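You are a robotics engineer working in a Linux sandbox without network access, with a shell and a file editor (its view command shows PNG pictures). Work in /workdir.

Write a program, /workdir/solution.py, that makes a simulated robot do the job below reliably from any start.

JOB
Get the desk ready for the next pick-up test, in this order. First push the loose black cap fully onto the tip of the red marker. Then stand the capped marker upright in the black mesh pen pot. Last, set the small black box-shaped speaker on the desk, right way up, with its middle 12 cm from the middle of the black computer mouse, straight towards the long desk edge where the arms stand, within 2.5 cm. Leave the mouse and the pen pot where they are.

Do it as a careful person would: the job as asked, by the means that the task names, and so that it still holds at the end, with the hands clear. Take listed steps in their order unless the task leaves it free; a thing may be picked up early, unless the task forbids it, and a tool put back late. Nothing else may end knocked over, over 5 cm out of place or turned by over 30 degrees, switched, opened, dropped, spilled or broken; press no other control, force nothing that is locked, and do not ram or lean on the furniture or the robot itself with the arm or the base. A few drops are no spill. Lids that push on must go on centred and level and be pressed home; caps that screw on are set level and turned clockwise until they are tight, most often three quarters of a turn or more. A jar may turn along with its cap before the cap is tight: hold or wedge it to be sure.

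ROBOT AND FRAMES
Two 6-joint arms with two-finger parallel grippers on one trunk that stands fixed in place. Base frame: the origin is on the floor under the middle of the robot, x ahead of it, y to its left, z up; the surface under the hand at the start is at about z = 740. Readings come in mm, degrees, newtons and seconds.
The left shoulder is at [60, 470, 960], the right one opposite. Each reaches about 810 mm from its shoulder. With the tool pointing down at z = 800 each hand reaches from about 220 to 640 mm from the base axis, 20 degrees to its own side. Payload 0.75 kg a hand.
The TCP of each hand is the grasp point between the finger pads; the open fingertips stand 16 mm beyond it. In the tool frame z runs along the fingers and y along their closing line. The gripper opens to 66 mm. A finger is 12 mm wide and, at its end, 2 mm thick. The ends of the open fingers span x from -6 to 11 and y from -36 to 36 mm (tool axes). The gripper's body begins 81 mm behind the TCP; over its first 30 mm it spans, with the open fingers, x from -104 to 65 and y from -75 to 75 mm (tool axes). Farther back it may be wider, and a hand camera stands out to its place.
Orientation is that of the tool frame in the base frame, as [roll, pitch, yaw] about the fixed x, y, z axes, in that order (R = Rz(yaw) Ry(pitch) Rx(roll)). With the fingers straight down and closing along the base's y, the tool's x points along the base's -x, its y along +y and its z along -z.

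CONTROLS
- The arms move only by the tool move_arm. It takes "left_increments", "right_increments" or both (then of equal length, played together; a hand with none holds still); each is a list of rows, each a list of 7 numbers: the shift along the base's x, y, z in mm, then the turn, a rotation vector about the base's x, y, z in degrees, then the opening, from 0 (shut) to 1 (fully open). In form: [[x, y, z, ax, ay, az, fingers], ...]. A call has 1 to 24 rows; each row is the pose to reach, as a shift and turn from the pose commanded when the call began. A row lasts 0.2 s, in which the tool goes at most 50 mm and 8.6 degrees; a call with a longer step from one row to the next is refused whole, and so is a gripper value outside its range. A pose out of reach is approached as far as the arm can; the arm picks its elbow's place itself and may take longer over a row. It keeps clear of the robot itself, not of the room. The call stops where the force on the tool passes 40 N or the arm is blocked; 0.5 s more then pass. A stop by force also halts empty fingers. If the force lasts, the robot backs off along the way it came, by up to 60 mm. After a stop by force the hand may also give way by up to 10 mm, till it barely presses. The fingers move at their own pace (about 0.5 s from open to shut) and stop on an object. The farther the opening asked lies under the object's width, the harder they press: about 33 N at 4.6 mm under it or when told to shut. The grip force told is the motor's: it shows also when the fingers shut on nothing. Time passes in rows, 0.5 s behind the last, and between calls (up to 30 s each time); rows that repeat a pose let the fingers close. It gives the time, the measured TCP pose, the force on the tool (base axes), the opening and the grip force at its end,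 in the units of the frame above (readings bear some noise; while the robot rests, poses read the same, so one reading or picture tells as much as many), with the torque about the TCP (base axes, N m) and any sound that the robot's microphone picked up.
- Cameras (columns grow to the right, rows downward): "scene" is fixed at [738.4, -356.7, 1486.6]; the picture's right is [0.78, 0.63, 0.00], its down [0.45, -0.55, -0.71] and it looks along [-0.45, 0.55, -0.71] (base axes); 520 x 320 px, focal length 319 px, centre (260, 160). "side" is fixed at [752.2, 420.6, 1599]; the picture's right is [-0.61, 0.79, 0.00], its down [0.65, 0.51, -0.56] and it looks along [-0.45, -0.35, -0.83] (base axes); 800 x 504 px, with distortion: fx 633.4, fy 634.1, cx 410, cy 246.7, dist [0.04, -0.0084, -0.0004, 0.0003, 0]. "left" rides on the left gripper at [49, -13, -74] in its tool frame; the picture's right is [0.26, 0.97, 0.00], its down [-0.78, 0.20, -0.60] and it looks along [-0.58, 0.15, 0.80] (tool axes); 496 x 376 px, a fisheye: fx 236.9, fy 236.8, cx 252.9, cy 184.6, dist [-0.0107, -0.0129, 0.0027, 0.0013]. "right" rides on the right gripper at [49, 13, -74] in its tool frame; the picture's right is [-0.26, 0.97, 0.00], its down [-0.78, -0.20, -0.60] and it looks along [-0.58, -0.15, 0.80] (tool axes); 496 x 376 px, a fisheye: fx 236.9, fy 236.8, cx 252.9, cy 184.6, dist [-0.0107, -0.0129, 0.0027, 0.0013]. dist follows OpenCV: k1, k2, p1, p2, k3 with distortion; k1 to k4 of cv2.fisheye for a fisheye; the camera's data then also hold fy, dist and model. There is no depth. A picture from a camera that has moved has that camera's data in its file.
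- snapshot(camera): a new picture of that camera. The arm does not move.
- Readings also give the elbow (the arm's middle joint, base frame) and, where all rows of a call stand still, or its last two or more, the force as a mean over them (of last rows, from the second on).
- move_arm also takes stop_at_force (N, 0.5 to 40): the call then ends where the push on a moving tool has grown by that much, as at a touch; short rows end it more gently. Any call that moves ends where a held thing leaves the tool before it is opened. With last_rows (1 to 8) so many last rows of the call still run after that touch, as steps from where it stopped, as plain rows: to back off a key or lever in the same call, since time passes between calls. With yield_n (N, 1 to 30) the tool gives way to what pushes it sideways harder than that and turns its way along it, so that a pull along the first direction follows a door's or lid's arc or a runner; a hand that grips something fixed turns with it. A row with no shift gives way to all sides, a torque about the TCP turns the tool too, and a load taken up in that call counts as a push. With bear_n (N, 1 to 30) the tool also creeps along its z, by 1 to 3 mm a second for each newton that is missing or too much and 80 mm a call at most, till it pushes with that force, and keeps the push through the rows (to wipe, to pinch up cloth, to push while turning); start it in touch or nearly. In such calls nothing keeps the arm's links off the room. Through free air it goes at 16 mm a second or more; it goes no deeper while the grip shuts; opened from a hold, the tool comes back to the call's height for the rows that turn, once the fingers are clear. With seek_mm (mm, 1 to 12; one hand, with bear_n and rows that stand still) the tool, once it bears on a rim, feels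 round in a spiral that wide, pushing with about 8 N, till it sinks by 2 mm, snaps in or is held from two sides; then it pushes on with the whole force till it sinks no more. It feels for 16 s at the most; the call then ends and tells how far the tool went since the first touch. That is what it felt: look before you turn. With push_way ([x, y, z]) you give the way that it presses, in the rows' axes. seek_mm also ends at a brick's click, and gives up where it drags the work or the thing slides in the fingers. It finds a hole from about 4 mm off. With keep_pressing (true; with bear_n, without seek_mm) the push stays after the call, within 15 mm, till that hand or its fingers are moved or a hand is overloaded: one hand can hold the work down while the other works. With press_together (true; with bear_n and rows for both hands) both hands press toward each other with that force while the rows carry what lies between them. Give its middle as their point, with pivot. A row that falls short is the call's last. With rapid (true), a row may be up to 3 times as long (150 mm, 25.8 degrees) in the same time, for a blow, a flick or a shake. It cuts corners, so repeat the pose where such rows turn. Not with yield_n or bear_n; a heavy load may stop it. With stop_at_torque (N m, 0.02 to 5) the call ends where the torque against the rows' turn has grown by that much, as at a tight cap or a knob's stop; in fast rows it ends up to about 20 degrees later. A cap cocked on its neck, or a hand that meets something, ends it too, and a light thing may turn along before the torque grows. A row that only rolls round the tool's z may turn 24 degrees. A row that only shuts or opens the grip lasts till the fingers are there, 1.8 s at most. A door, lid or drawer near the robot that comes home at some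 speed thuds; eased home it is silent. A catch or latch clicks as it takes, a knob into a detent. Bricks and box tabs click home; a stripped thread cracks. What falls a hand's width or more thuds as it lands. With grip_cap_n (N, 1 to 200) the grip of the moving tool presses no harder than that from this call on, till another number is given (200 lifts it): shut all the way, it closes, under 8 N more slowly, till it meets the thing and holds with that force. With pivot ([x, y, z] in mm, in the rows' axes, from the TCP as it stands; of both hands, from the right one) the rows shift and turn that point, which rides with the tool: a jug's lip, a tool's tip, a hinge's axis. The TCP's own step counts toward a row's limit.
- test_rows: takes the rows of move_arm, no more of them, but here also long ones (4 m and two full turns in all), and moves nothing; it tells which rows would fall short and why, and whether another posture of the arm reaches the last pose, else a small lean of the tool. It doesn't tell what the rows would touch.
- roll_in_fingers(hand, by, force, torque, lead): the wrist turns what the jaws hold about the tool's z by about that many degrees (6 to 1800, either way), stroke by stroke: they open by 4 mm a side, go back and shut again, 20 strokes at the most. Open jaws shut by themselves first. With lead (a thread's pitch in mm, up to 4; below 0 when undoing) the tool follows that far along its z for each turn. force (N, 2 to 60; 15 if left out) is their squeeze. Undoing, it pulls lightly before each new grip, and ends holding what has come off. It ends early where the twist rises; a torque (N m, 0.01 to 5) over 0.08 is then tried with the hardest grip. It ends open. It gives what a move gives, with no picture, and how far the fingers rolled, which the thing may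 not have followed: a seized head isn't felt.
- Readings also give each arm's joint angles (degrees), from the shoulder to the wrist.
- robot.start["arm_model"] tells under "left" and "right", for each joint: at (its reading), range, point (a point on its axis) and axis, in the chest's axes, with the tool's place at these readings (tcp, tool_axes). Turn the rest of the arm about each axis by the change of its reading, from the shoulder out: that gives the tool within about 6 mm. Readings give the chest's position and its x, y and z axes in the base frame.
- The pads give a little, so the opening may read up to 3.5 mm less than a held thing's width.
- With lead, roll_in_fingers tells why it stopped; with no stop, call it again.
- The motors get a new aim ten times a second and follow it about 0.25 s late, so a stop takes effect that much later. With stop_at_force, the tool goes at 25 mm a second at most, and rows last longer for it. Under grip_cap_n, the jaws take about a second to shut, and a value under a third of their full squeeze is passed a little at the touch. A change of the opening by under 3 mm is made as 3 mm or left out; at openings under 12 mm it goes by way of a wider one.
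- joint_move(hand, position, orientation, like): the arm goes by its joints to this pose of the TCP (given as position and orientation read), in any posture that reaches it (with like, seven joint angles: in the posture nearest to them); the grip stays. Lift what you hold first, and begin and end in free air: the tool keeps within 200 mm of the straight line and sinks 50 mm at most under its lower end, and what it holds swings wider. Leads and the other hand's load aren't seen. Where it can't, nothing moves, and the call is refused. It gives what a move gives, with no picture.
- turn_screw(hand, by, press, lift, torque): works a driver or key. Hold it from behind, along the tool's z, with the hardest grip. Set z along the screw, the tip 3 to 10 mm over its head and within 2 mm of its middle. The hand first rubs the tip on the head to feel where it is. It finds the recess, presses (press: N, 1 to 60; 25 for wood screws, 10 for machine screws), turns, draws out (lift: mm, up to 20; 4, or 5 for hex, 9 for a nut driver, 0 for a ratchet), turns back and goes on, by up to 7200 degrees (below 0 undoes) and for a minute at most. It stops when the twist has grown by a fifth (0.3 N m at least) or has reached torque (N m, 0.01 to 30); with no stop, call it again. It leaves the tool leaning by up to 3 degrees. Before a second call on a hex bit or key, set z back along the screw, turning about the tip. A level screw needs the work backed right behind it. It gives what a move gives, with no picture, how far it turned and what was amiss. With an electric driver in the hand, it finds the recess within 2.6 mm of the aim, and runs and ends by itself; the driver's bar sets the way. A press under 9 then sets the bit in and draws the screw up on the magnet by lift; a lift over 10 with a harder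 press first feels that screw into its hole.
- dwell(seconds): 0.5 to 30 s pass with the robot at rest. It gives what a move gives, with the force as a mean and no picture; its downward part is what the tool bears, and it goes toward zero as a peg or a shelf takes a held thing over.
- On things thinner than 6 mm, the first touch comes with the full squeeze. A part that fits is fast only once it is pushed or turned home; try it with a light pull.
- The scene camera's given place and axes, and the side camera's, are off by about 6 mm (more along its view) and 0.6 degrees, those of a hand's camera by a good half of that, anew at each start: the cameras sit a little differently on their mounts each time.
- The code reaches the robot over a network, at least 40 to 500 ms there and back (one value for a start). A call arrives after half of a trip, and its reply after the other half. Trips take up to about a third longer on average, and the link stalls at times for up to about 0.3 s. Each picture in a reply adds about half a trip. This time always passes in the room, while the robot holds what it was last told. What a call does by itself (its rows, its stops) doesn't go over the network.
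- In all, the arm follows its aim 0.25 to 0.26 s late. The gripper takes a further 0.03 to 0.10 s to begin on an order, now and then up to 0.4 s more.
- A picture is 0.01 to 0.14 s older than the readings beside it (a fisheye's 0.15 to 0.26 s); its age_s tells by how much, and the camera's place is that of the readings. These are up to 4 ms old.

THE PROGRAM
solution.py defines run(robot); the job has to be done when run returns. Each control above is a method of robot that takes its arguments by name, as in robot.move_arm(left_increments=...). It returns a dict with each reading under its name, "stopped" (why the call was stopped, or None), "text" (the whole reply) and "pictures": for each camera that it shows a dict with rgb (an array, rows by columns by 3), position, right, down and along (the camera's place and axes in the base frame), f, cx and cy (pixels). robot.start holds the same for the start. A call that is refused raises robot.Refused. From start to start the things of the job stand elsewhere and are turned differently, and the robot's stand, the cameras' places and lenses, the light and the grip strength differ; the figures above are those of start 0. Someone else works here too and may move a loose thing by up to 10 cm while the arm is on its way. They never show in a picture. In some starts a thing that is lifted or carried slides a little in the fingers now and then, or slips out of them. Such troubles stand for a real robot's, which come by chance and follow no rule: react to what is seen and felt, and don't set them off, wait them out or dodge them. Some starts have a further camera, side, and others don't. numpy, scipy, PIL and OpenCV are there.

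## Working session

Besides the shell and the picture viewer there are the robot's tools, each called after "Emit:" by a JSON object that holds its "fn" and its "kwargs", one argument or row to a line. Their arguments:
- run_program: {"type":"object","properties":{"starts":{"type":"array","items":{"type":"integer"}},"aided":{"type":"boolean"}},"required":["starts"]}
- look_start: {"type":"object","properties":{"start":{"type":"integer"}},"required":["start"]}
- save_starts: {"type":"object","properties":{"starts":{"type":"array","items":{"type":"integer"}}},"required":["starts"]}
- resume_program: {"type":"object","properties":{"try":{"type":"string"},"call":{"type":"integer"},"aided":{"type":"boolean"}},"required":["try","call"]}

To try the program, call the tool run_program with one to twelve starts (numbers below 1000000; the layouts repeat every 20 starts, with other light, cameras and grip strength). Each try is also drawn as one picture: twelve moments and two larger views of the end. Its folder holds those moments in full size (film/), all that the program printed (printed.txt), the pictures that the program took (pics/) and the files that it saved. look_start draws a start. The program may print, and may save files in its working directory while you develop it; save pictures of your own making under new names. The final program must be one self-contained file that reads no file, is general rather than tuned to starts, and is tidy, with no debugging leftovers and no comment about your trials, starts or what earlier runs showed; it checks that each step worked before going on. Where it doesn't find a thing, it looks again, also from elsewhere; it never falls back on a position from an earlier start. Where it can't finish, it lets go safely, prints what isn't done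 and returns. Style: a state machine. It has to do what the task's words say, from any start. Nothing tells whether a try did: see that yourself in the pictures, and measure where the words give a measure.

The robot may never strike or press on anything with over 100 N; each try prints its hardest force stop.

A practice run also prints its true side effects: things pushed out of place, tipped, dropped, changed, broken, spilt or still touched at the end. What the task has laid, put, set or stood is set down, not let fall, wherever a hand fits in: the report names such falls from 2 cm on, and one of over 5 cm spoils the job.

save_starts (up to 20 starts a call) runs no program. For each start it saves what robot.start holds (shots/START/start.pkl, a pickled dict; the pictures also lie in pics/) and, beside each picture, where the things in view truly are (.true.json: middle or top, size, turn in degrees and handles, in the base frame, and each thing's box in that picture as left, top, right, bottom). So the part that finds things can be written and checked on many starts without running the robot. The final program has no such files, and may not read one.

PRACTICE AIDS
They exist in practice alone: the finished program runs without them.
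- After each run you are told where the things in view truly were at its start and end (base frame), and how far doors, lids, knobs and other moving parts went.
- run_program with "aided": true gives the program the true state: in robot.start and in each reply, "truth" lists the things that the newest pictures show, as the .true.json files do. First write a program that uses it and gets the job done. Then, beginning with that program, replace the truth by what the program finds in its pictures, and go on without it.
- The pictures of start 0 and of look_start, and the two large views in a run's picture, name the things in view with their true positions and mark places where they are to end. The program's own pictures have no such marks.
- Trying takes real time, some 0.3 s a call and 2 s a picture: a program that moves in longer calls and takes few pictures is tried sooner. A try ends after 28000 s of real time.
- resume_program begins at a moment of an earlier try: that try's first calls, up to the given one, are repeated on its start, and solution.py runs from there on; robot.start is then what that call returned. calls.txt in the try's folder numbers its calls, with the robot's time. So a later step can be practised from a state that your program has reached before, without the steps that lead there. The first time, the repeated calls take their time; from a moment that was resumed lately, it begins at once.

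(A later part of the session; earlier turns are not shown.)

Emit:
{"fn": "run_program", "kwargs": {
  "starts": [60,62,63,52,66,67,68,69,70,71,73,74],
  "aided": true
}}

```text
start 60: the program ran to its end; ended at 332 s after 229 calls; force stops 0; side effects: none; picture: runs/042_start60/film.png
truly, at the start (base frame, mm): red marker middle [463.0, 50.0, 746.0], turned -90.0 degrees; pen pot middle [360.0, 299.0, 789.0], turned -23.0 degrees; small speaker middle [591.0, 209.0, 750.0], turned 121.0 degrees; desk top [645.0, -300.0, 740.0], turned -90.0 degrees; computer mouse middle [556.0, -43.0, 760.0], turned -89.0 degrees; red marker cap middle [550.0, 30.0, 765.0], turned -90.0 degrees; main mouse button middle [582.0, -30.0, 763.0], turned to -0.0 degrees (shut 0.0, open 2.0); menu mouse button middle [586.0, -55.0, 762.0], turned to -0.0 degrees (shut 0.0, open 2.0); scroll wheel middle [587.0, -42.0, 761.0], turned to -0.0 degrees (shut 0.0, open 360.0); mouse mat middle [570.0, 370.0, 742.0], turned -87.0 degrees
truly, at the end (base frame, mm): red marker middle [358.0, 276.0, 807.0], turned -95.0 degrees; pen pot middle [360.0, 299.0, 789.0], turned -23.0 degrees; small speaker middle [436.0, -44.0, 750.0], turned 130.0 degrees; desk top [645.0, -300.0, 740.0], turned -90.0 degrees; computer mouse middle [556.0, -43.0, 760.0], turned -89.0 degrees; red marker cap middle [357.0, 267.0, 856.0], turned -138.0 degrees; mouse mat middle [570.0, 370.0, 742.0], turned -87.0 degrees; menu mouse button middle [586.0, -55.0, 762.0], turned to -0.0 degrees (shut 0.0, open 2.0); small usb plug middle [642.0, -312.0, 772.0], turned -2.0 degrees; scroll wheel middle [587.0, -42.0, 761.0], turned to -0.0 degrees (shut 0.0, open 360.0); main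 mouse button middle [582.0, -30.0, 763.0], turned to -0.0 degrees (shut 0.0, open 2.0); first signal lead middle [584.0, -520.0, 779.0]; first lead plug middle [556.0, -526.0, 756.0], turned -70.0 degrees; round power plug middle [695.0, -334.0, 774.0], turned -2.0 degrees; green circuit board middle [676.0, -393.0, 769.0], turned -92.0 degrees; wide tape strip middle [601.0, -476.0, 740.0], turned -90.0 degrees
truly, parts that move: main mouse button turns from 0 (shut) to 2 (open) degrees: -0 at the start, -0 to -0 on the way, -0 at the end; menu mouse button turns from 0 (shut) to 2 (open) degrees: -0 at the start, -0 to -0 on the way, -0 at the end; scroll wheel turns from 0 (shut) to 360 (open) degrees: -0 at the start, -0 to -0 on the way, -0 at the end; back arrow key slides from 0 (shut) to 2 (open) mm: -0 at the start, -0 to -0 on the way, -0 at the end; down arrow key slides from 0 (shut) to 2 (open) mm: -0 at the start, -0 to -0 on the way, -0 at the end; space key slides from 0 (shut) to 2 (open) mm: -0 at the start, -0 to -0 on the way, -0 at the end; forward arrow key slides from 0 (shut) to 2 (open) mm: -0 at the start, -0 to -0 on the way, -0 at the end; alt key slides from 0 (shut) to 2 (open) mm: -0 at the start, -0 to -0 on the way, -0 at the end
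The desk is ready.
230 calls, picks ['marker', 'cap', 'speaker'] pecks 1

start 62: the program ran to its end; ended at 389 s after 241 calls; force stops 0; side effects: none; picture: runs/042_start62/film.png
truly, at the start (base frame, mm): red marker middle [413.0, 50.0, 746.0], turned -90.0 degrees; pen pot middle [408.0, 158.0, 789.0], turned -68.0 degrees; small speaker middle [608.0, 171.0, 750.0], turned 144.0 degrees; desk top [595.0, -300.0, 740.0], turned -90.0 degrees; computer mouse middle [468.0, -105.0, 760.0], turned -89.0 degrees; main mouse button middle [494.0, -92.0, 763.0], turned to -0.0 degrees (shut 0.0, open 2.0); menu mouse button middle [498.0, -117.0, 762.0], turned to -0.0 degrees (shut 0.0, open 2.0); scroll wheel middle [499.0, -104.0, 761.0], turned to -0.0 degrees (shut 0.0, open 360.0); red marker cap middle [500.0, 30.0, 765.0], turned -90.0 degrees; mouse mat middle [520.0, 370.0, 742.0], turned -87.0 degrees; small usb plug middle [592.0, -312.0, 772.0], turned -2.0 degrees; usb cable middle [665.0, -185.0, 747.0]
truly, at the end (base frame, mm): red marker middle [431.0, 165.0, 807.0], turned 19.0 degrees; pen pot middle [408.0, 158.0, 789.0], turned -68.0 degrees; small speaker middle [346.0, -109.0, 750.0], turned 118.0 degrees; desk top [595.0, -300.0, 740.0], turned -90.0 degrees; computer mouse middle [468.0, -105.0, 760.0], turned -89.0 degrees; red marker cap middle [439.0, 168.0, 857.0], turned -45.0 degrees; menu mouse button middle [498.0, -117.0, 762.0], turned to -0.0 degrees (shut 0.0, open 2.0); scroll wheel middle [499.0, -104.0, 761.0], turned to -0.0 degrees (shut 0.0, open 360.0); main mouse button middle [494.0, -92.0, 763.0], turned to -0.0 degrees (shut 0.0, open 2.0); small usb plug middle [592.0, -312.0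, 772.0], turned -2.0 degrees; mouse mat middle [520.0, 370.0, 742.0], turned -87.0 degrees; round power plug middle [645.0, -334.0, 774.0], turned -2.0 degrees; green circuit board middle [626.0, -393.0, 769.0], turned -92.0 degrees; board power socket middle [645.0, -350.0, 774.0], slid to 0.0 (shut 0.0, open 0.0); first signal lead middle [534.0, -520.0, 779.0]; wide tape strip middle [551.0, -476.0, 740.0], turned -90.0 degrees
truly, parts that move: main mouse button turns from 0 (shut) to 2 (open) degrees: -0 at the start, -0 to -0 on the way, -0 at the end; menu mouse button turns from 0 (shut) to 2 (open) degrees: -0 at the start, -0 to -0 on the way, -0 at the end; scroll wheel turns from 0 (shut) to 360 (open) degrees: -0 at the start, -0 to -0 on the way, -0 at the end; board power socket slides from 0 (shut) to 0 (open) mm: 0 at the start, 0 to 0 on the way, 0 at the end; back arrow key slides from 0 (shut) to 2 (open) mm: -0 at the start, -0 to -0 on the way, -0 at the end; second alt key slides from 0 (shut) to 2 (open) mm: -0 at the start, -0 to -0 on the way, -0 at the end; down arrow key slides from 0 (shut) to 2 (open) mm: -0 at the start, -0 to -0 on the way, -0 at the end; second ctrl key slides from 0 (shut) to 2 (open) mm: -0 at the start, -0 to -0 on the way, -0 at the end
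The desk is ready.
242 calls, picks ['marker', 'cap', 'speaker'] pecks 2

start 63: the program ran to its end; ended at 499 s after 331 calls; force stops 2, the hardest at 40 N; side effects: none; picture: runs/042_start63/film.png
truly, at the start (base frame, mm): red marker middle [413.0, 0.0, 746.0], turned -90.0 degrees; pen pot middle [324.0, 212.0, 789.0], turned 33.0 degrees; small speaker middle [645.0, 99.0, 750.0], turned -97.0 degrees; desk top [595.0, -350.0, 740.0], turned -90.0 degrees; computer mouse middle [637.0, -137.0, 760.0], turned -89.0 degrees; red marker cap middle [500.0, -20.0, 765.0], turned -90.0 degrees; main mouse button middle [663.0, -124.0, 763.0], turned to -0.0 degrees (shut 0.0, open 2.0); menu mouse button middle [667.0, -149.0, 762.0], turned to -0.0 degrees (shut 0.0, open 2.0); scroll wheel middle [668.0, -136.0, 761.0], turned to -0.0 degrees (shut 0.0, open 360.0); small usb plug middle [592.0, -362.0, 772.0], turned -2.0 degrees; mouse mat middle [520.0, 320.0, 742.0], turned -87.0 degrees; usb cable middle [665.0, -235.0, 747.0]
truly, at the end (base frame, mm): red marker middle [347.0, 218.0, 807.0], turned 9.0 degrees; pen pot middle [324.0, 212.0, 789.0], turned 33.0 degrees; small speaker middle [515.0, -138.0, 750.0], turned -150.0 degrees; desk top [595.0, -350.0, 740.0], turned -90.0 degrees; computer mouse middle [637.0, -137.0, 760.0], turned -89.0 degrees; red marker cap middle [356.0, 220.0, 857.0], turned -46.0 degrees; mouse mat middle [520.0, 320.0, 742.0], turned -87.0 degrees; small usb plug middle [592.0, -362.0, 772.0], turned -2.0 degrees; round power plug middle [645.0, -384.0, 774.0], turned -2.0 degrees; board power socket middle [645.0, -400.0, 774.0], slid to 0.0 (shut 0.0, open 0.0); usb cable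 middle [665.0, -235.0, 747.0]; green circuit board middle [626.0, -443.0, 769.0], turned -92.0 degrees; menu mouse button middle [667.0, -149.0, 762.0], turned to -0.0 degrees (shut 0.0, open 2.0); main mouse button middle [663.0, -124.0, 763.0], turned to -0.0 degrees (shut 0.0, open 2.0); scroll wheel middle [668.0, -136.0, 761.0], turned to -0.0 degrees (shut 0.0, open 360.0); wide tape strip middle [551.0, -526.0, 740.0], turned -90.0 degrees
truly, parts that move: main mouse button turns from 0 (shut) to 2 (open) degrees: -0 at the start, -0 to -0 on the way, -0 at the end; menu mouse button turns from 0 (shut) to 2 (open) degrees: -0 at the start, -0 to -0 on the way, -0 at the end; scroll wheel turns from 0 (shut) to 360 (open) degrees: -0 at the start, -0 to -0 on the way, -0 at the end; back arrow key slides from 0 (shut) to 2 (open) mm: -0 at the start, -0 to -0 on the way, -0 at the end; second alt key slides from 0 (shut) to 2 (open) mm: -0 at the start, -0 to -0 on the way, -0 at the end; down arrow key slides from 0 (shut) to 2 (open) mm: -0 at the start, -0 to -0 on the way, -0 at the end; second ctrl key slides from 0 (shut) to 2 (open) mm: -0 at the start, -0 to -0 on the way, -0 at the end; board power socket slides from 0 (shut) to 0 (open) mm: 0 at the start, 0 to 0 on the way, 0 at the end
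pass_on: stopped in row 3 (left hand): the force on the tool passed its limit at 40 N (the readings are from after the stop); the commanded pose is now the measured one
survey: stopped in row 4 (left hand): the force on the tool passed its limit at 40 N (the readings are from after the stop); the commanded pose is now the measured one
The desk is ready.
332 calls, picks ['marker', 'cap', 'speaker', 'speaker'] pecks 3

start 52: the program ran to its end; ended at 526 s after 306 calls; force stops 0; side effects: none; picture: runs/042_start52/film.png
truly, at the start (base frame, mm): red marker middle [413.0, -50.0, 746.0], turned -90.0 degrees; pen pot middle [320.0, 239.0, 789.0], turned 173.0 degrees; small speaker middle [554.0, 105.0, 750.0], turned -147.0 degrees; desk top [595.0, -400.0, 740.0], turned -90.0 degrees; computer mouse middle [604.0, -84.0, 760.0], turned -89.0 degrees; red marker cap middle [500.0, -70.0, 765.0], turned -90.0 degrees; main mouse button middle [630.0, -71.0, 763.0], turned to -0.0 degrees (shut 0.0, open 2.0); menu mouse button middle [634.0, -96.0, 762.0], turned to -0.0 degrees (shut 0.0, open 2.0); scroll wheel middle [635.0, -83.0, 761.0], turned to -0.0 degrees (shut 0.0, open 360.0); mouse mat middle [520.0, 270.0, 742.0], turned -87.0 degrees
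truly, at the end (base frame, mm): red marker middle [311.0, 218.0, 807.0], turned -111.0 degrees; pen pot middle [320.0, 239.0, 789.0], turned 173.0 degrees; small speaker middle [476.0, -82.0, 750.0], turned 153.0 degrees; desk top [595.0, -400.0, 740.0], turned -90.0 degrees; computer mouse middle [604.0, -84.0, 760.0], turned -89.0 degrees; red marker cap middle [308.0, 209.0, 856.0], turned -151.0 degrees; mouse mat middle [520.0, 270.0, 742.0], turned -87.0 degrees; small usb plug middle [592.0, -412.0, 772.0], turned -2.0 degrees; board usb socket middle [591.0, -449.0, 772.0], slid to 0.0 (shut 0.0, open 0.0); menu mouse button middle [634.0, -96.0, 762.0], turned to -0.0 degrees (shut 0.0, open 2.0); scroll wheel middle [635.0, -83.0, 761.0], turned to -0.0 degrees (shut 0.0, open 360.0); main mouse button middle [630.0, -71.0, 763.0], turned to -0.0 degrees (shut 0.0, open 2.0); usb cable middle [665.0, -285.0, 747.0]; round power plug middle [645.0, -434.0, 774.0], turned -2.0 degrees; board power socket middle [645.0, -450.0, 774.0], slid to 0.0 (shut 0.0, open 0.0); seventh lead plug middle [626.0, -488.0, 785.0], turned -92.0 degrees
truly, parts that move: main mouse button turns from 0 (shut) to 2 (open) degrees: -0 at the start, -0 to -0 on the way, -0 at the end; menu mouse button turns from 0 (shut) to 2 (open) degrees: -0 at the start, -0 to -0 on the way, -0 at the end; scroll wheel turns from 0 (shut) to 360 (open) degrees: -0 at the start, -0 to -0 on the way, -0 at the end; back arrow key slides from 0 (shut) to 2 (open) mm: -0 at the start, -0 to -0 on the way, -0 at the end; second alt key slides from 0 (shut) to 2 (open) mm: -0 at the start, -0 to -0 on the way, -0 at the end; down arrow key slides from 0 (shut) to 2 (open) mm: -0 at the start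, -0 to -0 on the way, -0 at the end; second ctrl key slides from 0 (shut) to 2 (open) mm: -0 at the start, -0 to -0 on the way, -0 at the end; board power socket slides from 0 (shut) to 0 (open) mm: 0 at the start, 0 to 0 on the way, 0 at the end
fetch_parts: the marker is not where it was
The desk is ready.
307 calls, picks ['marker', 'marker', 'cap', 'speaker'] pecks 1

start 66: the program ran to its end; ended at 538 s after 279 calls; force stops 0; side effects: none; picture: runs/042_start66/film.png
truly, at the start (base frame, mm): red marker middle [413.0, 50.0, 746.0], turned -90.0 degrees; pen pot middle [291.0, 280.0, 789.0], turned -48.0 degrees; small speaker middle [495.0, 214.0, 750.0], turned 103.0 degrees; desk top [595.0, -300.0, 740.0], turned -90.0 degrees; computer mouse middle [641.0, -59.0, 760.0], turned -89.0 degrees; red marker cap middle [500.0, 30.0, 765.0], turned -90.0 degrees; mouse mat middle [520.0, 370.0, 742.0], turned -87.0 degrees; main mouse button middle [667.0, -45.0, 763.0], turned to -0.0 degrees (shut 0.0, open 2.0); scroll wheel middle [672.0, -57.0, 761.0], turned to -0.0 degrees (shut 0.0, open 360.0); menu mouse button middle [671.0, -70.0, 762.0], turned to -0.0 degrees (shut 0.0, open 2.0); usb cable middle [665.0, -185.0, 747.0]; small usb plug middle [592.0, -312.0, 772.0], turned -2.0 degrees
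truly, at the end (base frame, mm): red marker middle [308.0, 296.0, 807.0], turned 35.0 degrees; pen pot middle [291.0, 280.0, 789.0], turned -48.0 degrees; small speaker middle [520.0, -58.0, 750.0], turned 120.0 degrees; desk top [595.0, -300.0, 740.0], turned -90.0 degrees; computer mouse middle [641.0, -59.0, 760.0], turned -89.0 degrees; red marker cap middle [317.0, 302.0, 856.0], turned 12.0 degrees; small usb plug middle [592.0, -312.0, 772.0], turned -2.0 degrees; mouse mat middle [520.0, 370.0, 742.0], turned -87.0 degrees; board usb socket middle [591.0, -349.0, 772.0], slid to 0.0 (shut 0.0, open 0.0); eighth lead plug middle [619.0, -400.0, 785.0], turned -92.0 degrees; seventh lead plug middle [626.0, -389.0, 785.0], turned -92.0 degrees; round power plug middle [645.0, -334.0, 774.0], turned -2.0 degrees; green circuit board middle [626.0, -393.0, 769.0], turned -92.0 degrees; board power socket middle [645.0, -350.0, 774.0], slid to 0.0 (shut 0.0, open 0.0); first signal lead middle [534.0, -520.0, 779.0]; wide tape strip middle [550.0, -476.0, 740.0], turned -90.0 degrees
truly, parts that move: main mouse button turns from 0 (shut) to 2 (open) degrees: -0 at the start, -0 to -0 on the way, -0 at the end; scroll wheel turns from 0 (shut) to 360 (open) degrees: -0 at the start, -0 to -0 on the way, -0 at the end; menu mouse button turns from 0 (shut) to 2 (open) degrees: -0 at the start, -0 to -0 on the way, -0 at the end; board usb socket slides from 0 (shut) to 0 (open) mm: 0 at the start, 0 to 0 on the way, 0 at the end; back arrow key slides from 0 (shut) to 2 (open) mm: -0 at the start, -0 to -0 on the way, -0 at the end; second alt key slides from 0 (shut) to 2 (open) mm: -0 at the start, -0 to -0 on the way, -0 at the end; down arrow key slides from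 0 (shut) to 2 (open) mm: -0 at the start, -0 to -0 on the way, -0 at the end; second ctrl key slides from 0 (shut) to 2 (open) mm: -0 at the start, -0 to -0 on the way, -0 at the end
cap_marker: the hand cameras have lost sight of the cap or the marker
The desk is ready.
280 calls, picks ['marker', 'cap', 'speaker'] pecks 2

start 67: the program ran to its end; ended at 338 s after 231 calls; force stops 0; side effects: none; picture: runs/042_start67/film.png
truly, at the start (base frame, mm): red marker middle [413.0, 0.0, 746.0], turned -90.0 degrees; pen pot middle [355.0, 294.0, 789.0], turned 42.0 degrees; small speaker middle [521.0, 143.0, 750.0], turned 22.0 degrees; desk top [595.0, -350.0, 740.0], turned -90.0 degrees; computer mouse middle [452.0, -123.0, 760.0], turned -89.0 degrees; mouse mat middle [520.0, 320.0, 742.0], turned -87.0 degrees; red marker cap middle [500.0, -20.0, 765.0], turned -90.0 degrees; main mouse button middle [478.0, -110.0, 763.0], turned to -0.0 degrees (shut 0.0, open 2.0); scroll wheel middle [483.0, -122.0, 761.0], turned to -0.0 degrees (shut 0.0, open 360.0); menu mouse button middle [482.0, -135.0, 762.0], turned to -0.0 degrees (shut 0.0, open 2.0)
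truly, at the end (base frame, mm): red marker middle [374.0, 309.0, 807.0], turned 37.0 degrees; pen pot middle [355.0, 294.0, 789.0], turned 42.0 degrees; small speaker middle [330.0, -118.0, 750.0], turned -61.0 degrees; desk top [595.0, -350.0, 740.0], turned -90.0 degrees; computer mouse middle [452.0, -123.0, 760.0], turned -89.0 degrees; red marker cap middle [381.0, 315.0, 856.0], turned 25.0 degrees; menu mouse button middle [482.0, -135.0, 762.0], turned to -0.0 degrees (shut 0.0, open 2.0); scroll wheel middle [483.0, -122.0, 761.0], turned to -0.0 degrees (shut 0.0, open 360.0); main mouse button middle [478.0, -110.0, 763.0], turned to -0.0 degrees (shut 0.0, open 2.0); mouse mat middle [520.0, 320.0, 742.0], turned -87.0 degrees; small usb plug middle [592.0, -362.0, 772.0], turned -2.0 degrees; board usb socket middle [591.0, -399.0, 772.0], slid to 0.0 (shut 0.0, open 0.0); round power plug middle [645.0, -384.0, 774.0], turned -2.0 degrees; seventh lead plug middle [626.0, -439.0, 785.0], turned -92.0 degrees; eighth lead plug middle [618.0, -450.0, 785.0], turned -92.0 degrees; usb cable middle [665.0, -235.0, 747.0]
truly, parts that move: main mouse button turns from 0 (shut) to 2 (open) degrees: -0 at the start, -0 to -0 on the way, -0 at the end; scroll wheel turns from 0 (shut) to 360 (open) degrees: -0 at the start, -0 to -0 on the way, -0 at the end; menu mouse button turns from 0 (shut) to 2 (open) degrees: -0 at the start, -0 to -0 on the way, -0 at the end; space key slides from 0 (shut) to 2 (open) mm: -0 at the start, -0 to -0 on the way, -0 at the end; menu key slides from 0 (shut) to 2 (open) mm: -0 at the start, -0 to -0 on the way, -0 at the end; board usb socket slides from 0 (shut) to 0 (open) mm: 0 at the start, 0 to 0 on the way, 0 at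 the end; fn key slides from 0 (shut) to 2 (open) mm: -0 at the start, -0 to -0 on the way, -0 at the end; alt key slides from 0 (shut) to 2 (open) mm: -0 at the start, -0 to -0 on the way, -0 at the end
The desk is ready.
232 calls, picks ['marker', 'cap', 'speaker'] pecks 1

start 68: the program ran to its end; ended at 372 s after 223 calls; force stops 0; side effects: small speaker was let fall 2 cm into its place; picture: runs/042_start68/film.png
truly, at the start (base frame, mm): red marker middle [463.0, 0.0, 746.0], turned -90.0 degrees; pen pot middle [333.0, 244.0, 789.0], turned 53.0 degrees; small speaker middle [600.0, 151.0, 750.0], turned 114.0 degrees; desk top [645.0, -350.0, 740.0], turned -90.0 degrees; computer mouse middle [503.0, -149.0, 760.0], turned -89.0 degrees; main mouse button middle [529.0, -136.0, 763.0], turned to -0.0 degrees (shut 0.0, open 2.0); scroll wheel middle [534.0, -148.0, 761.0], turned to -0.0 degrees (shut 0.0, open 360.0); menu mouse button middle [533.0, -161.0, 762.0], turned to -0.0 degrees (shut 0.0, open 2.0); red marker cap middle [550.0, -20.0, 765.0], turned -90.0 degrees
truly, at the end (base frame, mm): red marker middle [328.0, 221.0, 807.0], turned -102.0 degrees; pen pot middle [333.0, 244.0, 789.0], turned 53.0 degrees; small speaker middle [372.0, -149.0, 750.0], turned 127.0 degrees; desk top [645.0, -350.0, 740.0], turned -90.0 degrees; computer mouse middle [503.0, -149.0, 760.0], turned -89.0 degrees; red marker cap middle [326.0, 211.0, 856.0], turned -169.0 degrees; menu mouse button middle [533.0, -161.0, 762.0], turned to -0.0 degrees (shut 0.0, open 2.0); main mouse button middle [529.0, -136.0, 763.0], turned to -0.0 degrees (shut 0.0, open 2.0); scroll wheel middle [534.0, -148.0, 761.0],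 turned to -0.0 degrees (shut 0.0, open 360.0); mouse mat middle [570.0, 320.0, 742.0], turned -87.0 degrees; small usb plug middle [642.0, -362.0, 772.0], turned -2.0 degrees
truly, parts that move: main mouse button turns from 0 (shut) to 2 (open) degrees: -0 at the start, -0 to -0 on the way, -0 at the end; scroll wheel turns from 0 (shut) to 360 (open) degrees: -0 at the start, -0 to -0 on the way, -0 at the end; menu mouse button turns from 0 (shut) to 2 (open) degrees: -0 at the start, -0 to -0 on the way, -0 at the end; space key slides from 0 (shut) to 2 (open) mm: -0 at the start, -0 to -0 on the way, -0 at the end; alt key slides from 0 (shut) to 2 (open) mm: -0 at the start, -0 to -0 on the way, -0 at the end; m key slides from 0 (shut) to 2 (open) mm: -0 at the start, -0 to -0 on the way, -0 at the end; menu key slides from 0 (shut) to 2 (open) mm: -0 at the start, -0 to -0 on the way, -0 at the end; n key slides from 0 (shut) to 2 (open) mm: -0 at the start, -0 to -0 on the way, -0 at the end
The desk is ready.
224 calls, picks ['marker', 'cap', 'speaker'] pecks 1

start 69: the program ran to its end; ended at 519 s after 288 calls; force stops 0; side effects: none; picture: runs/042_start69/film.png
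truly, at the start (base frame, mm): red marker middle [413.0, -50.0, 746.0], turned -90.0 degrees; pen pot middle [267.0, 40.0, 789.0], turned 10.0 degrees; small speaker middle [570.0, -69.0, 750.0], turned -155.0 degrees; desk top [595.0, -400.0, 740.0], turned -90.0 degrees; computer mouse middle [617.0, -146.0, 760.0], turned -89.0 degrees; red marker cap middle [500.0, -70.0, 765.0], turned -90.0 degrees; mouse mat middle [520.0, 270.0, 742.0], turned -87.0 degrees; main mouse button middle [643.0, -132.0, 763.0], turned to -0.0 degrees (shut 0.0, open 2.0); menu mouse button middle [647.0, -157.0, 762.0], turned to -0.0 degrees (shut 0.0, open 2.0); scroll wheel middle [648.0, -144.0, 761.0], turned to -0.0 degrees (shut 0.0, open 360.0)
truly, at the end (base frame, mm): red marker middle [276.0, 63.0, 807.0], turned -104.0 degrees; pen pot middle [267.0, 40.0, 789.0], turned 10.0 degrees; small speaker middle [495.0, -139.0, 750.0], turned 163.0 degrees; desk top [595.0, -400.0, 740.0], turned -90.0 degrees; computer mouse middle [617.0, -146.0, 760.0], turned -89.0 degrees; red marker cap middle [278.0, 71.0, 857.0], turned 1.0 degrees; mouse mat middle [520.0, 270.0, 742.0], turned -87.0 degrees; small usb plug middle [592.0, -412.0, 772.0], turned -2.0 degrees; menu mouse button middle [647.0, -157.0, 762.0], turned to -0.0 degrees (shut 0.0, open 2.0); main mouse button middle [643.0, -132.0, 763.0], turned to -0.0 degrees (shut 0.0, open 2.0); scroll wheel middle [648.0, -144.0, 761.0], turned to -0.0 degrees (shut 0.0, open 360.0); usb cable middle [665.0, -285.0, 747.0]; round power plug middle [645.0, -434.0, 774.0], turned -2.0 degrees; board power socket middle [645.0, -450.0, 774.0], slid to 0.0 (shut 0.0, open 0.0); seventh lead plug middle [626.0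, -489.0, 785.0], turned -92.0 degrees; eighth lead plug middle [618.0, -500.0, 785.0], turned -92.0 degrees
truly, parts that move: main mouse button turns from 0 (shut) to 2 (open) degrees: -0 at the start, -0 to -0 on the way, -0 at the end; menu mouse button turns from 0 (shut) to 2 (open) degrees: -0 at the start, -0 to -0 on the way, -0 at the end; scroll wheel turns from 0 (shut) to 360 (open) degrees: -0 at the start, -0 to -0 on the way, -0 at the end; back arrow key slides from 0 (shut) to 2 (open) mm: -0 at the start, -0 to -0 on the way, -0 at the end; second alt key slides from 0 (shut) to 2 (open) mm: -0 at the start, -0 to -0 on the way, -0 at the end; down arrow key slides from 0 (shut) to 2 (open) mm: -0 at the start, -0 to -0 on the way, -0 at the end; space key slides from 0 (shut) to 2 (open) mm: -0 at the start, -0 to -0 on the way, -0 at the end; board power socket slides from 0 (shut) to 0 (open) mm: 0 at the start, 0 to 0 on the way, 0 at the end
fetch_parts: moved meanwhile: marker
The desk is ready.
289 calls, picks ['marker', 'cap', 'speaker'] pecks 4

start 70: the program ran to its end; ended at 380 s after 239 calls; force stops 0; side effects: none; picture: runs/042_start70/film.png
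truly, at the start (base frame, mm): red marker middle [413.0, -50.0, 746.0], turned -90.0 degrees; pen pot middle [330.0, 43.0, 789.0], turned -43.0 degrees; small speaker middle [571.0, 5.0, 750.0], turned -35.0 degrees; desk top [595.0, -400.0, 740.0], turned -90.0 degrees; computer mouse middle [429.0, -190.0, 760.0], turned -89.0 degrees; menu mouse button middle [459.0, -202.0, 762.0], turned to -0.0 degrees (shut 0.0, open 2.0); main mouse button middle [455.0, -177.0, 763.0], turned to -0.0 degrees (shut 0.0, open 2.0); scroll wheel middle [460.0, -189.0, 761.0], turned to -0.0 degrees (shut 0.0, open 360.0); red marker cap middle [500.0, -70.0, 765.0], turned -90.0 degrees; small usb plug middle [592.0, -412.0, 772.0], turned -2.0 degrees; board usb socket middle [591.0, -449.0, 772.0], slid to 0.0 (shut 0.0, open 0.0); usb cable middle [665.0, -285.0, 747.0]; round power plug middle [645.0, -434.0, 774.0], turned -2.0 degrees; mouse mat middle [520.0, 270.0, 742.0], turned -87.0 degrees; board power socket middle [645.0, -450.0, 774.0], slid to 0.0 (shut 0.0, open 0.0)
truly, at the end (base frame, mm): red marker middle [320.0, 22.0, 807.0], turned -112.0 degrees; pen pot middle [330.0, 43.0, 789.0], turned -43.0 degrees; small speaker middle [303.0, -180.0, 750.0], turned -172.0 degrees; desk top [595.0, -400.0, 740.0], turned -90.0 degrees; computer mouse middle [429.0, -190.0, 760.0], turned -89.0 degrees; red marker cap middle [316.0, 14.0, 856.0], turned -147.0 degrees; menu mouse button middle [459.0, -202.0, 762.0], turned to -0.0 degrees (shut 0.0, open 2.0); main mouse button middle [455.0, -177.0, 763.0], turned to -0.0 degrees (shut 0.0, open 2.0); scroll wheel middle [460.0, -189.0, 761.0], turned to -0.0 degrees (shut 0.0, open 360.0); mouse mat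 middle [520.0, 270.0, 742.0], turned -87.0 degrees; small usb plug middle [592.0, -412.0, 772.0], turned -2.0 degrees; board usb socket middle [591.0, -449.0, 772.0], slid to 0.0 (shut 0.0, open 0.0); usb cable middle [665.0, -285.0, 747.0]; round power plug middle [645.0, -434.0, 774.0], turned -2.0 degrees; board power socket middle [645.0, -450.0, 774.0], slid to 0.0 (shut 0.0, open 0.0); seventh lead plug middle [626.0, -488.0, 785.0], turned -92.0 degrees
truly, parts that move: menu mouse button turns from 0 (shut) to 2 (open) degrees: -0 at the start, -0 to -0 on the way, -0 at the end; main mouse button turns from 0 (shut) to 2 (open) degrees: -0 at the start, -0 to -0 on the way, -0 at the end; scroll wheel turns from 0 (shut) to 360 (open) degrees: -0 at the start, -0 to -0 on the way, -0 at the end; board usb socket slides from 0 (shut) to 0 (open) mm: 0 at the start, 0 to 0 on the way, 0 at the end; board power socket slides from 0 (shut) to 0 (open) mm: 0 at the start, 0 to 0 on the way, 0 at the end; second alt key slides from 0 (shut) to 2 (open) mm: -0 at the start, -0 to -0 on the way, -0 at the end; space key slides from 0 (shut) to 2 (open) mm: -0 at the start, -0 to -0 on the way, -0 at the end; forward arrow key slides from 0 (shut) to 2 (open) mm: -0 at the start, -0 to -0 on the way, -0 at the end
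The desk is ready.
240 calls, picks ['marker', 'cap', 'speaker'] pecks 2

start 71: the program ran to its end; ended at 428 s after 254 calls; force stops 0; side effects: none; picture: runs/042_start71/film.png
truly, at the start (base frame, mm): red marker middle [413.0, 0.0, 746.0], turned -90.0 degrees; pen pot middle [310.0, 211.0, 789.0], turned -20.0 degrees; small speaker middle [463.0, 53.0, 750.0], turned -14.0 degrees; desk top [595.0, -350.0, 740.0], turned -90.0 degrees; computer mouse middle [423.0, -187.0, 760.0], turned -89.0 degrees; main mouse button middle [449.0, -174.0, 763.0], turned to -0.0 degrees (shut 0.0, open 2.0); scroll wheel middle [454.0, -186.0, 761.0], turned to -0.0 degrees (shut 0.0, open 360.0); menu mouse button middle [453.0, -199.0, 762.0], turned to -0.0 degrees (shut 0.0, open 2.0); red marker cap middle [500.0, -20.0, 765.0], turned -90.0 degrees; small usb plug middle [592.0, -362.0, 772.0], turned -2.0 degrees; usb cable middle [665.0, -235.0, 747.0]; board usb socket middle [591.0, -399.0, 772.0], slid to 0.0 (shut 0.0, open 0.0)
truly, at the end (base frame, mm): red marker middle [297.0, 191.0, 807.0], turned -122.0 degrees; pen pot middle [310.0, 211.0, 789.0], turned -20.0 degrees; small speaker middle [299.0, -183.0, 750.0], turned -171.0 degrees; desk top [595.0, -350.0, 740.0], turned -90.0 degrees; computer mouse middle [423.0, -187.0, 760.0], turned -89.0 degrees; red marker cap middle [292.0, 184.0, 857.0], turned -143.0 degrees; menu mouse button middle [453.0, -199.0, 762.0], turned to -0.0 degrees (shut 0.0, open 2.0); main mouse button middle [449.0, -174.0, 763.0], turned to -0.0 degrees (shut 0.0, open 2.0); scroll wheel middle [454.0, -186.0, 761.0], turned to -0.0 degrees (shut 0.0, open 360.0); mouse mat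 middle [520.0, 320.0, 742.0], turned -87.0 degrees; small usb plug middle [592.0, -362.0, 772.0], turned -2.0 degrees; board usb socket middle [591.0, -399.0, 772.0], slid to 0.0 (shut 0.0, open 0.0); round power plug middle [645.0, -384.0, 774.0], turned -2.0 degrees; seventh lead plug middle [626.0, -438.0, 785.0], turned -92.0 degrees; eighth lead plug middle [619.0, -450.0, 785.0], turned -92.0 degrees; usb cable middle [665.0, -235.0, 747.0]
truly, parts that move: main mouse button turns from 0 (shut) to 2 (open) degrees: -0 at the start, -0 to -0 on the way, -0 at the end; scroll wheel turns from 0 (shut) to 360 (open) degrees: -0 at the start, -0 to -0 on the way, -0 at the end; menu mouse button turns from 0 (shut) to 2 (open) degrees: -0 at the start, -0 to -0 on the way, -0 at the end; board usb socket slides from 0 (shut) to 0 (open) mm: 0 at the start, 0 to 0 on the way, 0 at the end; space key slides from 0 (shut) to 2 (open) mm: -0 at the start, -0 to -0 on the way, -0 at the end; board power socket slides from 0 (shut) to 0 (open) mm: 0 at the start, 0 to 0 on the way, 0 at the end; second shift key slides from 0 (shut) to 2 (open) mm: -0 at the start, -0 to -0 on the way, -0 at the end; second alt key slides from 0 (shut) to 2 (open) mm: -0 at the start, -0 to -0 on the way, -0 at the end
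fetch_parts: moved meanwhile: marker
The desk is ready.
255 calls, picks ['marker', 'cap', 'speaker'] pecks 4

start 73: the program ran to its end; ended at 789 s after 450 calls; force stops 0; side effects: none; picture: runs/042_start73/film.png
truly, at the start (base frame, mm): red marker middle [463.0, 50.0, 746.0], turned -90.0 degrees; pen pot middle [452.0, 180.0, 789.0], turned -35.0 degrees; small speaker middle [674.0, 130.0, 750.0], turned -29.0 degrees; desk top [645.0, -300.0, 740.0], turned -90.0 degrees; computer mouse middle [665.0, -48.0, 760.0], turned -89.0 degrees; red marker cap middle [550.0, 30.0, 765.0], turned -90.0 degrees
truly, at the end (base frame, mm): red marker middle [515.0, 133.0, 807.0], turned 17.0 degrees; pen pot middle [493.0, 125.0, 789.0], turned -36.0 degrees; small speaker middle [549.0, -53.0, 750.0], turned 39.0 degrees; desk top [645.0, -300.0, 740.0], turned -90.0 degrees; computer mouse middle [665.0, -48.0, 760.0], turned -89.0 degrees; red marker cap middle [525.0, 137.0, 856.0], turned -100.0 degrees; mouse mat middle [570.0, 370.0, 742.0], turned -87.0 degrees; small usb plug middle [642.0, -312.0, 772.0], turned -2.0 degrees; eighth lead plug middle [669.0, -400.0, 785.0], turned -92.0 degrees; seventh lead plug middle [676.0, -388.0, 785.0], turned -92.0 degrees
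truly, parts that move: main mouse button turns from 0 (shut) to 2 (open) degrees: -0 at the start, -0 to -0 on the way, -0 at the end; scroll wheel turns from 0 (shut) to 360 (open) degrees: -0 at the start, -0 to -0 on the way, -0 at the end; menu mouse button turns from 0 (shut) to 2 (open) degrees: -0 at the start, -0 to -0 on the way, -0 at the end; back arrow key slides from 0 (shut) to 2 (open) mm: -0 at the start, -0 to -0 on the way, -0 at the end; down arrow key slides from 0 (shut) to 2 (open) mm: -0 at the start, -0 to -0 on the way, -0 at the end; second alt key slides from 0 (shut) to 2 (open) mm: -0 at the start, -0 to -0 on the way, -0 at the end; second ctrl key slides from 0 (shut) to 2 (open) mm: -0 at the start, -0 to -0 on the way, -0 at the end; space key slides from 0 (shut) to 2 (open) mm: -0 at the start, -0 to -0 on the way, -0 at the end
fetch_parts: moved meanwhile: pot
The desk is ready.
451 calls, picks ['marker', 'cap', 'marker', 'cap', 'speaker', 'speaker'] pecks 4

start 74: the program ran to its end; ended at 497 s after 314 calls; force stops 0; side effects: none; picture: runs/042_start74/film.png
truly, at the start (base frame, mm): red marker middle [413.0, -50.0, 746.0], turned -90.0 degrees; pen pot middle [297.0, 88.0, 789.0], turned -51.0 degrees; small speaker middle [490.0, 101.0, 750.0], turned -113.0 degrees; desk top [595.0, -400.0, 740.0], turned -90.0 degrees; computer mouse middle [476.0, -202.0, 760.0], turned -89.0 degrees; main mouse button middle [502.0, -189.0, 763.0], turned to -0.0 degrees (shut 0.0, open 2.0); menu mouse button middle [506.0, -214.0, 762.0], turned to -0.0 degrees (shut 0.0, open 2.0); scroll wheel middle [507.0, -201.0, 761.0], turned to -0.0 degrees (shut 0.0, open 360.0); red marker cap middle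 [500.0, -70.0, 765.0], turned -90.0 degrees; mouse mat middle [520.0, 270.0, 742.0], turned -87.0 degrees; small usb plug middle [592.0, -412.0, 772.0], turned -2.0 degrees; usb cable middle [665.0, -285.0, 747.0]
truly, at the end (base frame, mm): red marker middle [387.0, 111.0, 807.0], turned 9.0 degrees; pen pot middle [364.0, 106.0, 789.0], turned -50.0 degrees; small speaker middle [359.0, -193.0, 750.0], turned 132.0 degrees; desk top [595.0, -400.0, 740.0], turned -90.0 degrees; computer mouse middle [476.0, -202.0, 760.0], turned -89.0 degrees; red marker cap middle [398.0, 112.0, 856.0], turned -12.0 degrees; menu mouse button middle [506.0, -214.0, 762.0], turned to -0.0 degrees (shut 0.0, open 2.0); main mouse button middle [502.0, -189.0, 763.0], turned to -0.0 degrees (shut 0.0, open 2.0); scroll wheel middle [507.0, -201.0, 761.0], turned to -0.0 degrees (shut 0.0, open 360.0); mouse mat middle [520.0, 270.0, 742.0], turned -87.0 degrees; small usb plug middle [592.0, -412.0, 772.0], turned -2.0 degrees; usb cable middle [665.0, -285.0, 747.0]; round power plug middle [645.0, -434.0, 774.0], turned -2.0 degrees; board power socket middle [645.0, -450.0, 774.0], slid to 0.0 (shut 0.0, open 0.0); seventh lead plug middle [626.0, -489.0, 785.0], turned -92.0 degrees; eighth lead plug middle [618.0, -500.0, 785.0], turned -92.0 degrees
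truly, parts that move: main mouse button turns from 0 (shut) to 2 (open) degrees: -0 at the start, -0 to -0 on the way, -0 at the end; menu mouse button turns from 0 (shut) to 2 (open) degrees: -0 at the start, -0 to -0 on the way, -0 at the end; scroll wheel turns from 0 (shut) to 360 (open) degrees: -0 at the start, -0 to -0 on the way, -0 at the end; board power socket slides from 0 (shut) to 0 (open) mm: 0 at the start, 0 to 0 on the way, 0 at the end; space key slides from 0 (shut) to 2 (open) mm: -0 at the start, -0 to -0 on the way, -0 at the end; alt key slides from 0 (shut) to 2 (open) mm: -0 at the start, -0 to -0 on the way, -0 at the end; menu key slides from 0 (shut) to 2 (open) mm: -0 at the start, -0 to -0 on the way, -0 at the end; fn key slides from 0 (shut) to 2 (open) mm: -0 at the start, -0 to -0 on the way, -0 at the end
fetch_parts: moved meanwhile: pot
The desk is ready.
315 calls, picks ['marker', 'cap', 'speaker', 'speaker'] pecks 2
```

```bash
cd /workdir && cp -r src src_042; export OMP_NUM_THREADS=1; grep -n "take speaker" -A30 runs/042_start68/trace.txt | cut -c1-170; cat v/tr.py; python3 v/tr.py 042_start68 'small speaker' 160 224 | cut -c1-160; grep -n "STOPPED" -B5 runs/042_start63/trace.txt | cut -c1-150; grep "==\|!!" runs/042_start73/trace.txt | cut -c1-120; grep "look\|!!" runs/042_start66/trace.txt | cut -c1-150
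```

```text
52:[161 270s] == take speaker left 4.2 (-43,) []
53-[166 279s]    seen mou 0.83 e3 | pot 1.09 e2 | spe 1.45 e3
54-[171 289s]    seen mou 0.83 e5 | spe 1.60 e7 | pot 0.30 e6
55-[171 289s]    close spe [606. 151.] h115 s0.91 e[6. 0.] z1 skew [ 3.   0.3 -2.8]
56-[176 296s]    seen mou 0.82 e4 | pot 0.33 e2 | spe 1.18 e4
57-[176 296s]    close spe [606. 153.] h115 s0.81 e[6. 2.] z2 skew [ 2.4  0.1 -3. ]
58-[182 310s]    touch 3.1 [4.9, 2.5, 10.1]
59-[184 313s]    shut left 33.1 29.0
60-[185 315s] == place_speaker
61-[189 315s]    seen mou 0.80 e7 | pot 0.31 e7
62-[196 332s]    seen mou 1.34 e2 | pot 0.61 e5
63-[197 332s]    in_fingers [(0.63, array([-2.4, -0.6, -1.4,  1.4, -0.4])), (0.79, array([ -6. ,  -0.5,  -8.4, -12.9,  -0.5]))]
64-[203 345s]    touch 15.8 [-7.9, 11.5, 9.6]
65-[207 349s]    in_fingers [(0.09, array([-1.2, -2.6,  2. , -3.3,  0.7])), (0.14, array([  6.8,  -3.7, -16.7,   0.2,   0.2]))]
66-[209 352s] == survey
67-[213 352s]    seen mou 1.39 e9 | pot 0.62 e12 | spe 1.53 e10
68-[218 362s]    seen mou 1.16 e6 | pot 1.08 e4 | spe 0.98 e6
69-[223 370s]    seen mou 1.67 e6 | pot 1.07 e5 | spe 1.50 e6 | mar 0.40 e42
70-[223 370s]    red_in True
71-!! The desk is ready.
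72-!! 224 calls, picks ['marker', 'cap', 'speaker'] pecks 1
# tr.py RUN NAME: changes of a thing's true place per call
import sys,glob,pickle,numpy as np
log=pickle.load(open(glob.glob(f'runs/{sys.argv[1]}*')[0]+'/log.pkl','rb'))
a,b=(int(sys.argv[3]),int(sys.argv[4])) if len(sys.argv)>3 else (0,10**6)
for name in sys.argv[2].split(','):
    last=None;li=0
    for i,(n,k,r) in enumerate(log):
        for t in r.get('truth') or []:
            if t['name']==name and a<=i<=b:
                c=np.array(t['centre'])
                if last is None or np.linalg.norm(c-last)>2: print(name,f'{li}->{i}',n,c,t['yaw']); last=c
                li=i
small speaker 0->160 snapshot [600. 151. 750.] 114.0
small speaker 183->184 move_arm [596. 149. 750.] 114.0
small speaker 184->185 move_arm [597. 149. 773.] 115.0
small speaker 189->190 move_arm [476. -84. 871.] 126.0
small speaker 190->191 move_arm [ 377. -165.  822.] 128.0
small speaker 191->192 move_arm [ 371. -158.  788.] 128.0
small speaker 196->197 snapshot [ 370. -158.  786.] 128.0
small speaker 197->198 move_arm [ 371. -151.  774.] 130.0
small speaker 198->199 move_arm [ 367. -148.  767.] 129.0
small speaker 199->200 move_arm [ 366. -149.  770.] 129.0
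small speaker 200->201 move_arm [ 367. -150.  774.] 130.0
small speaker 202->203 move_arm [ 369. -151.  773.] 130.0
small speaker 204->205 move_arm [ 372. -149.  750.] 127.0
60-[182 276s]    close spe [655.  93.] h79 s0.43 e[10. -6.] z-4 skew [-1.5 -5.2  3.2]
61-[196 305s]    touch 7.3 [-5.5, 2.5, 10.1]
62-[198 308s]    shut left 44.3 31.7
63-[199 312s] == pass_on
64-[203 312s]    seen mou 1.20 e6
65:[204 317s]    STOPPED stopped in row 3 (left hand): the force on the tool passed its limit at 40 N (the readings are from after the stop); the comm
66-!! pass_on: stopped in row 3 (left hand): the force on the tool passed its limit at 40 N (the readings are from after the stop); the commanded pose
67-[204 317s] == recover
68-[204 317s] == survey
69-[208 317s]    seen mou 1.10 e6
70:[209 322s]    STOPPED stopped in row 4 (left hand): the force on the tool passed its limit at 40 N (the readings are from after the stop); the comm
[0 0s] == take marker right 4.7 (28,) []
[26 61s] == take cap left 1.1 (-35,) []
!! fetch_parts: moved meanwhile: pot
[41 87s] == recover
[42 94s] == survey
[61 128s] == take cap right 15.7 (-35, -28, -42) ['left']
[106 222s] == pass_on
[127 259s] == survey
[141 282s] == take marker right 0.0 (28,) []
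[164 331s] == take cap left 0.6 (-42,) []
[193 377s] == cap_marker
[265 477s] == stand_marker
[297 528s] == survey
[311 545s] == take speaker left 14.3 (-10, 5, -24, 20, -35, -43) ['right']
[342 609s] == pass_on
[369 655s] == survey
[383 674s] == take speaker right 1.7 (-24,) []
[408 721s] == place_speaker
[435 766s] == survey
!! The desk is ready.
!! 451 calls, picks ['marker', 'cap', 'marker', 'cap', 'speaker', 'speaker'] pecks 4
[82 179s]    look 0.78 0.30 0.20 0.33 off [27.5 -6.8 -8.9] t2.1 true d 26 dp [ 7.2 -2.1 -7.1] sk [ 0.4 -0.   1.1  0.3 -1.7  0.1]
[86 184s]    look 0.80 0.23 0.58 0.49 off [14.4  0.3 -1.7] t5.1 true d 12 dp [ 6.9 -0.3 -6.8] sk [ 1.6 -0.7  0.8 -0.5 -0.8  0.8]
[90 188s]    look 0.80 0.23 0.54 0.49 off [11.6 -0.8  0.9] t1.4 true d 10 dp [ 7.6 -1.2 -5.5] sk [ 1.8 -0.9  0.4 -0.3 -1.1  0.7]
[97 196s]    look 0.75 0.16 0.68 0.65 off [ 1.9 -1.3 -2.5] t1.4 true d 0 dp [ 7.8 -1.7 -5.8] sk [ 2.  -1.   0.5 -0.3 -0.8  0.4]
!! cap_marker: the hand cameras have lost sight of the cap or the marker
[133 270s]    look 0.77 0.82 0.54 0.20 off [29.3 11.8 -9.5] t5.6 true d 26 dp [-2.8  9.4  3.1] sk [-0.1 -0.4 -1.9 -0.6  0.9 -0.4]
[137 275s]    look 0.80 0.86 0.60 0.35 off [18.4 -2.1 -1.2] t3.5 true d 16 dp [-1.9  6.8  3.1] sk [-1.3 -0.6 -2.1  1.   1.6 -0.5]
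[141 279s]    look 0.81 0.87 0.62 0.50 off [10.  -0.2  0.4] t2.3 true d 8 dp [-2.3  6.3  3.1] sk [-1.4 -0.4 -2.1  1.1  1.2 -0.4]
[146 285s]    look 0.79 0.86 0.51 0.62 off [ 1.7 -1.5 -0.6] t2.3 true d -0 dp [-2.3  6.3  2.6] sk [-1.4 -0.1 -2.1  1.   1.  -0.3]
[151 290s]    look 0.73 0.85 0.47 0.67 off [-7.3 -1.8  0.1] t1.6 true d -8 dp [-2.2  5.8  2.8] sk [-1.4 -0.1 -2.1  1.1  0.8 -0.4]
[161 309s]    look 0.44 0.75 0.84 0.74 off [-37.9   0.1  -0.4] t0.2 true d -39 dp [-2.9  5.1  3.4] sk [-1.3 -0.5 -2.2  1.1  1.  -0.3]
!! The desk is ready.
!! 280 calls, picks ['marker', 'cap', 'speaker'] pecks 2
```

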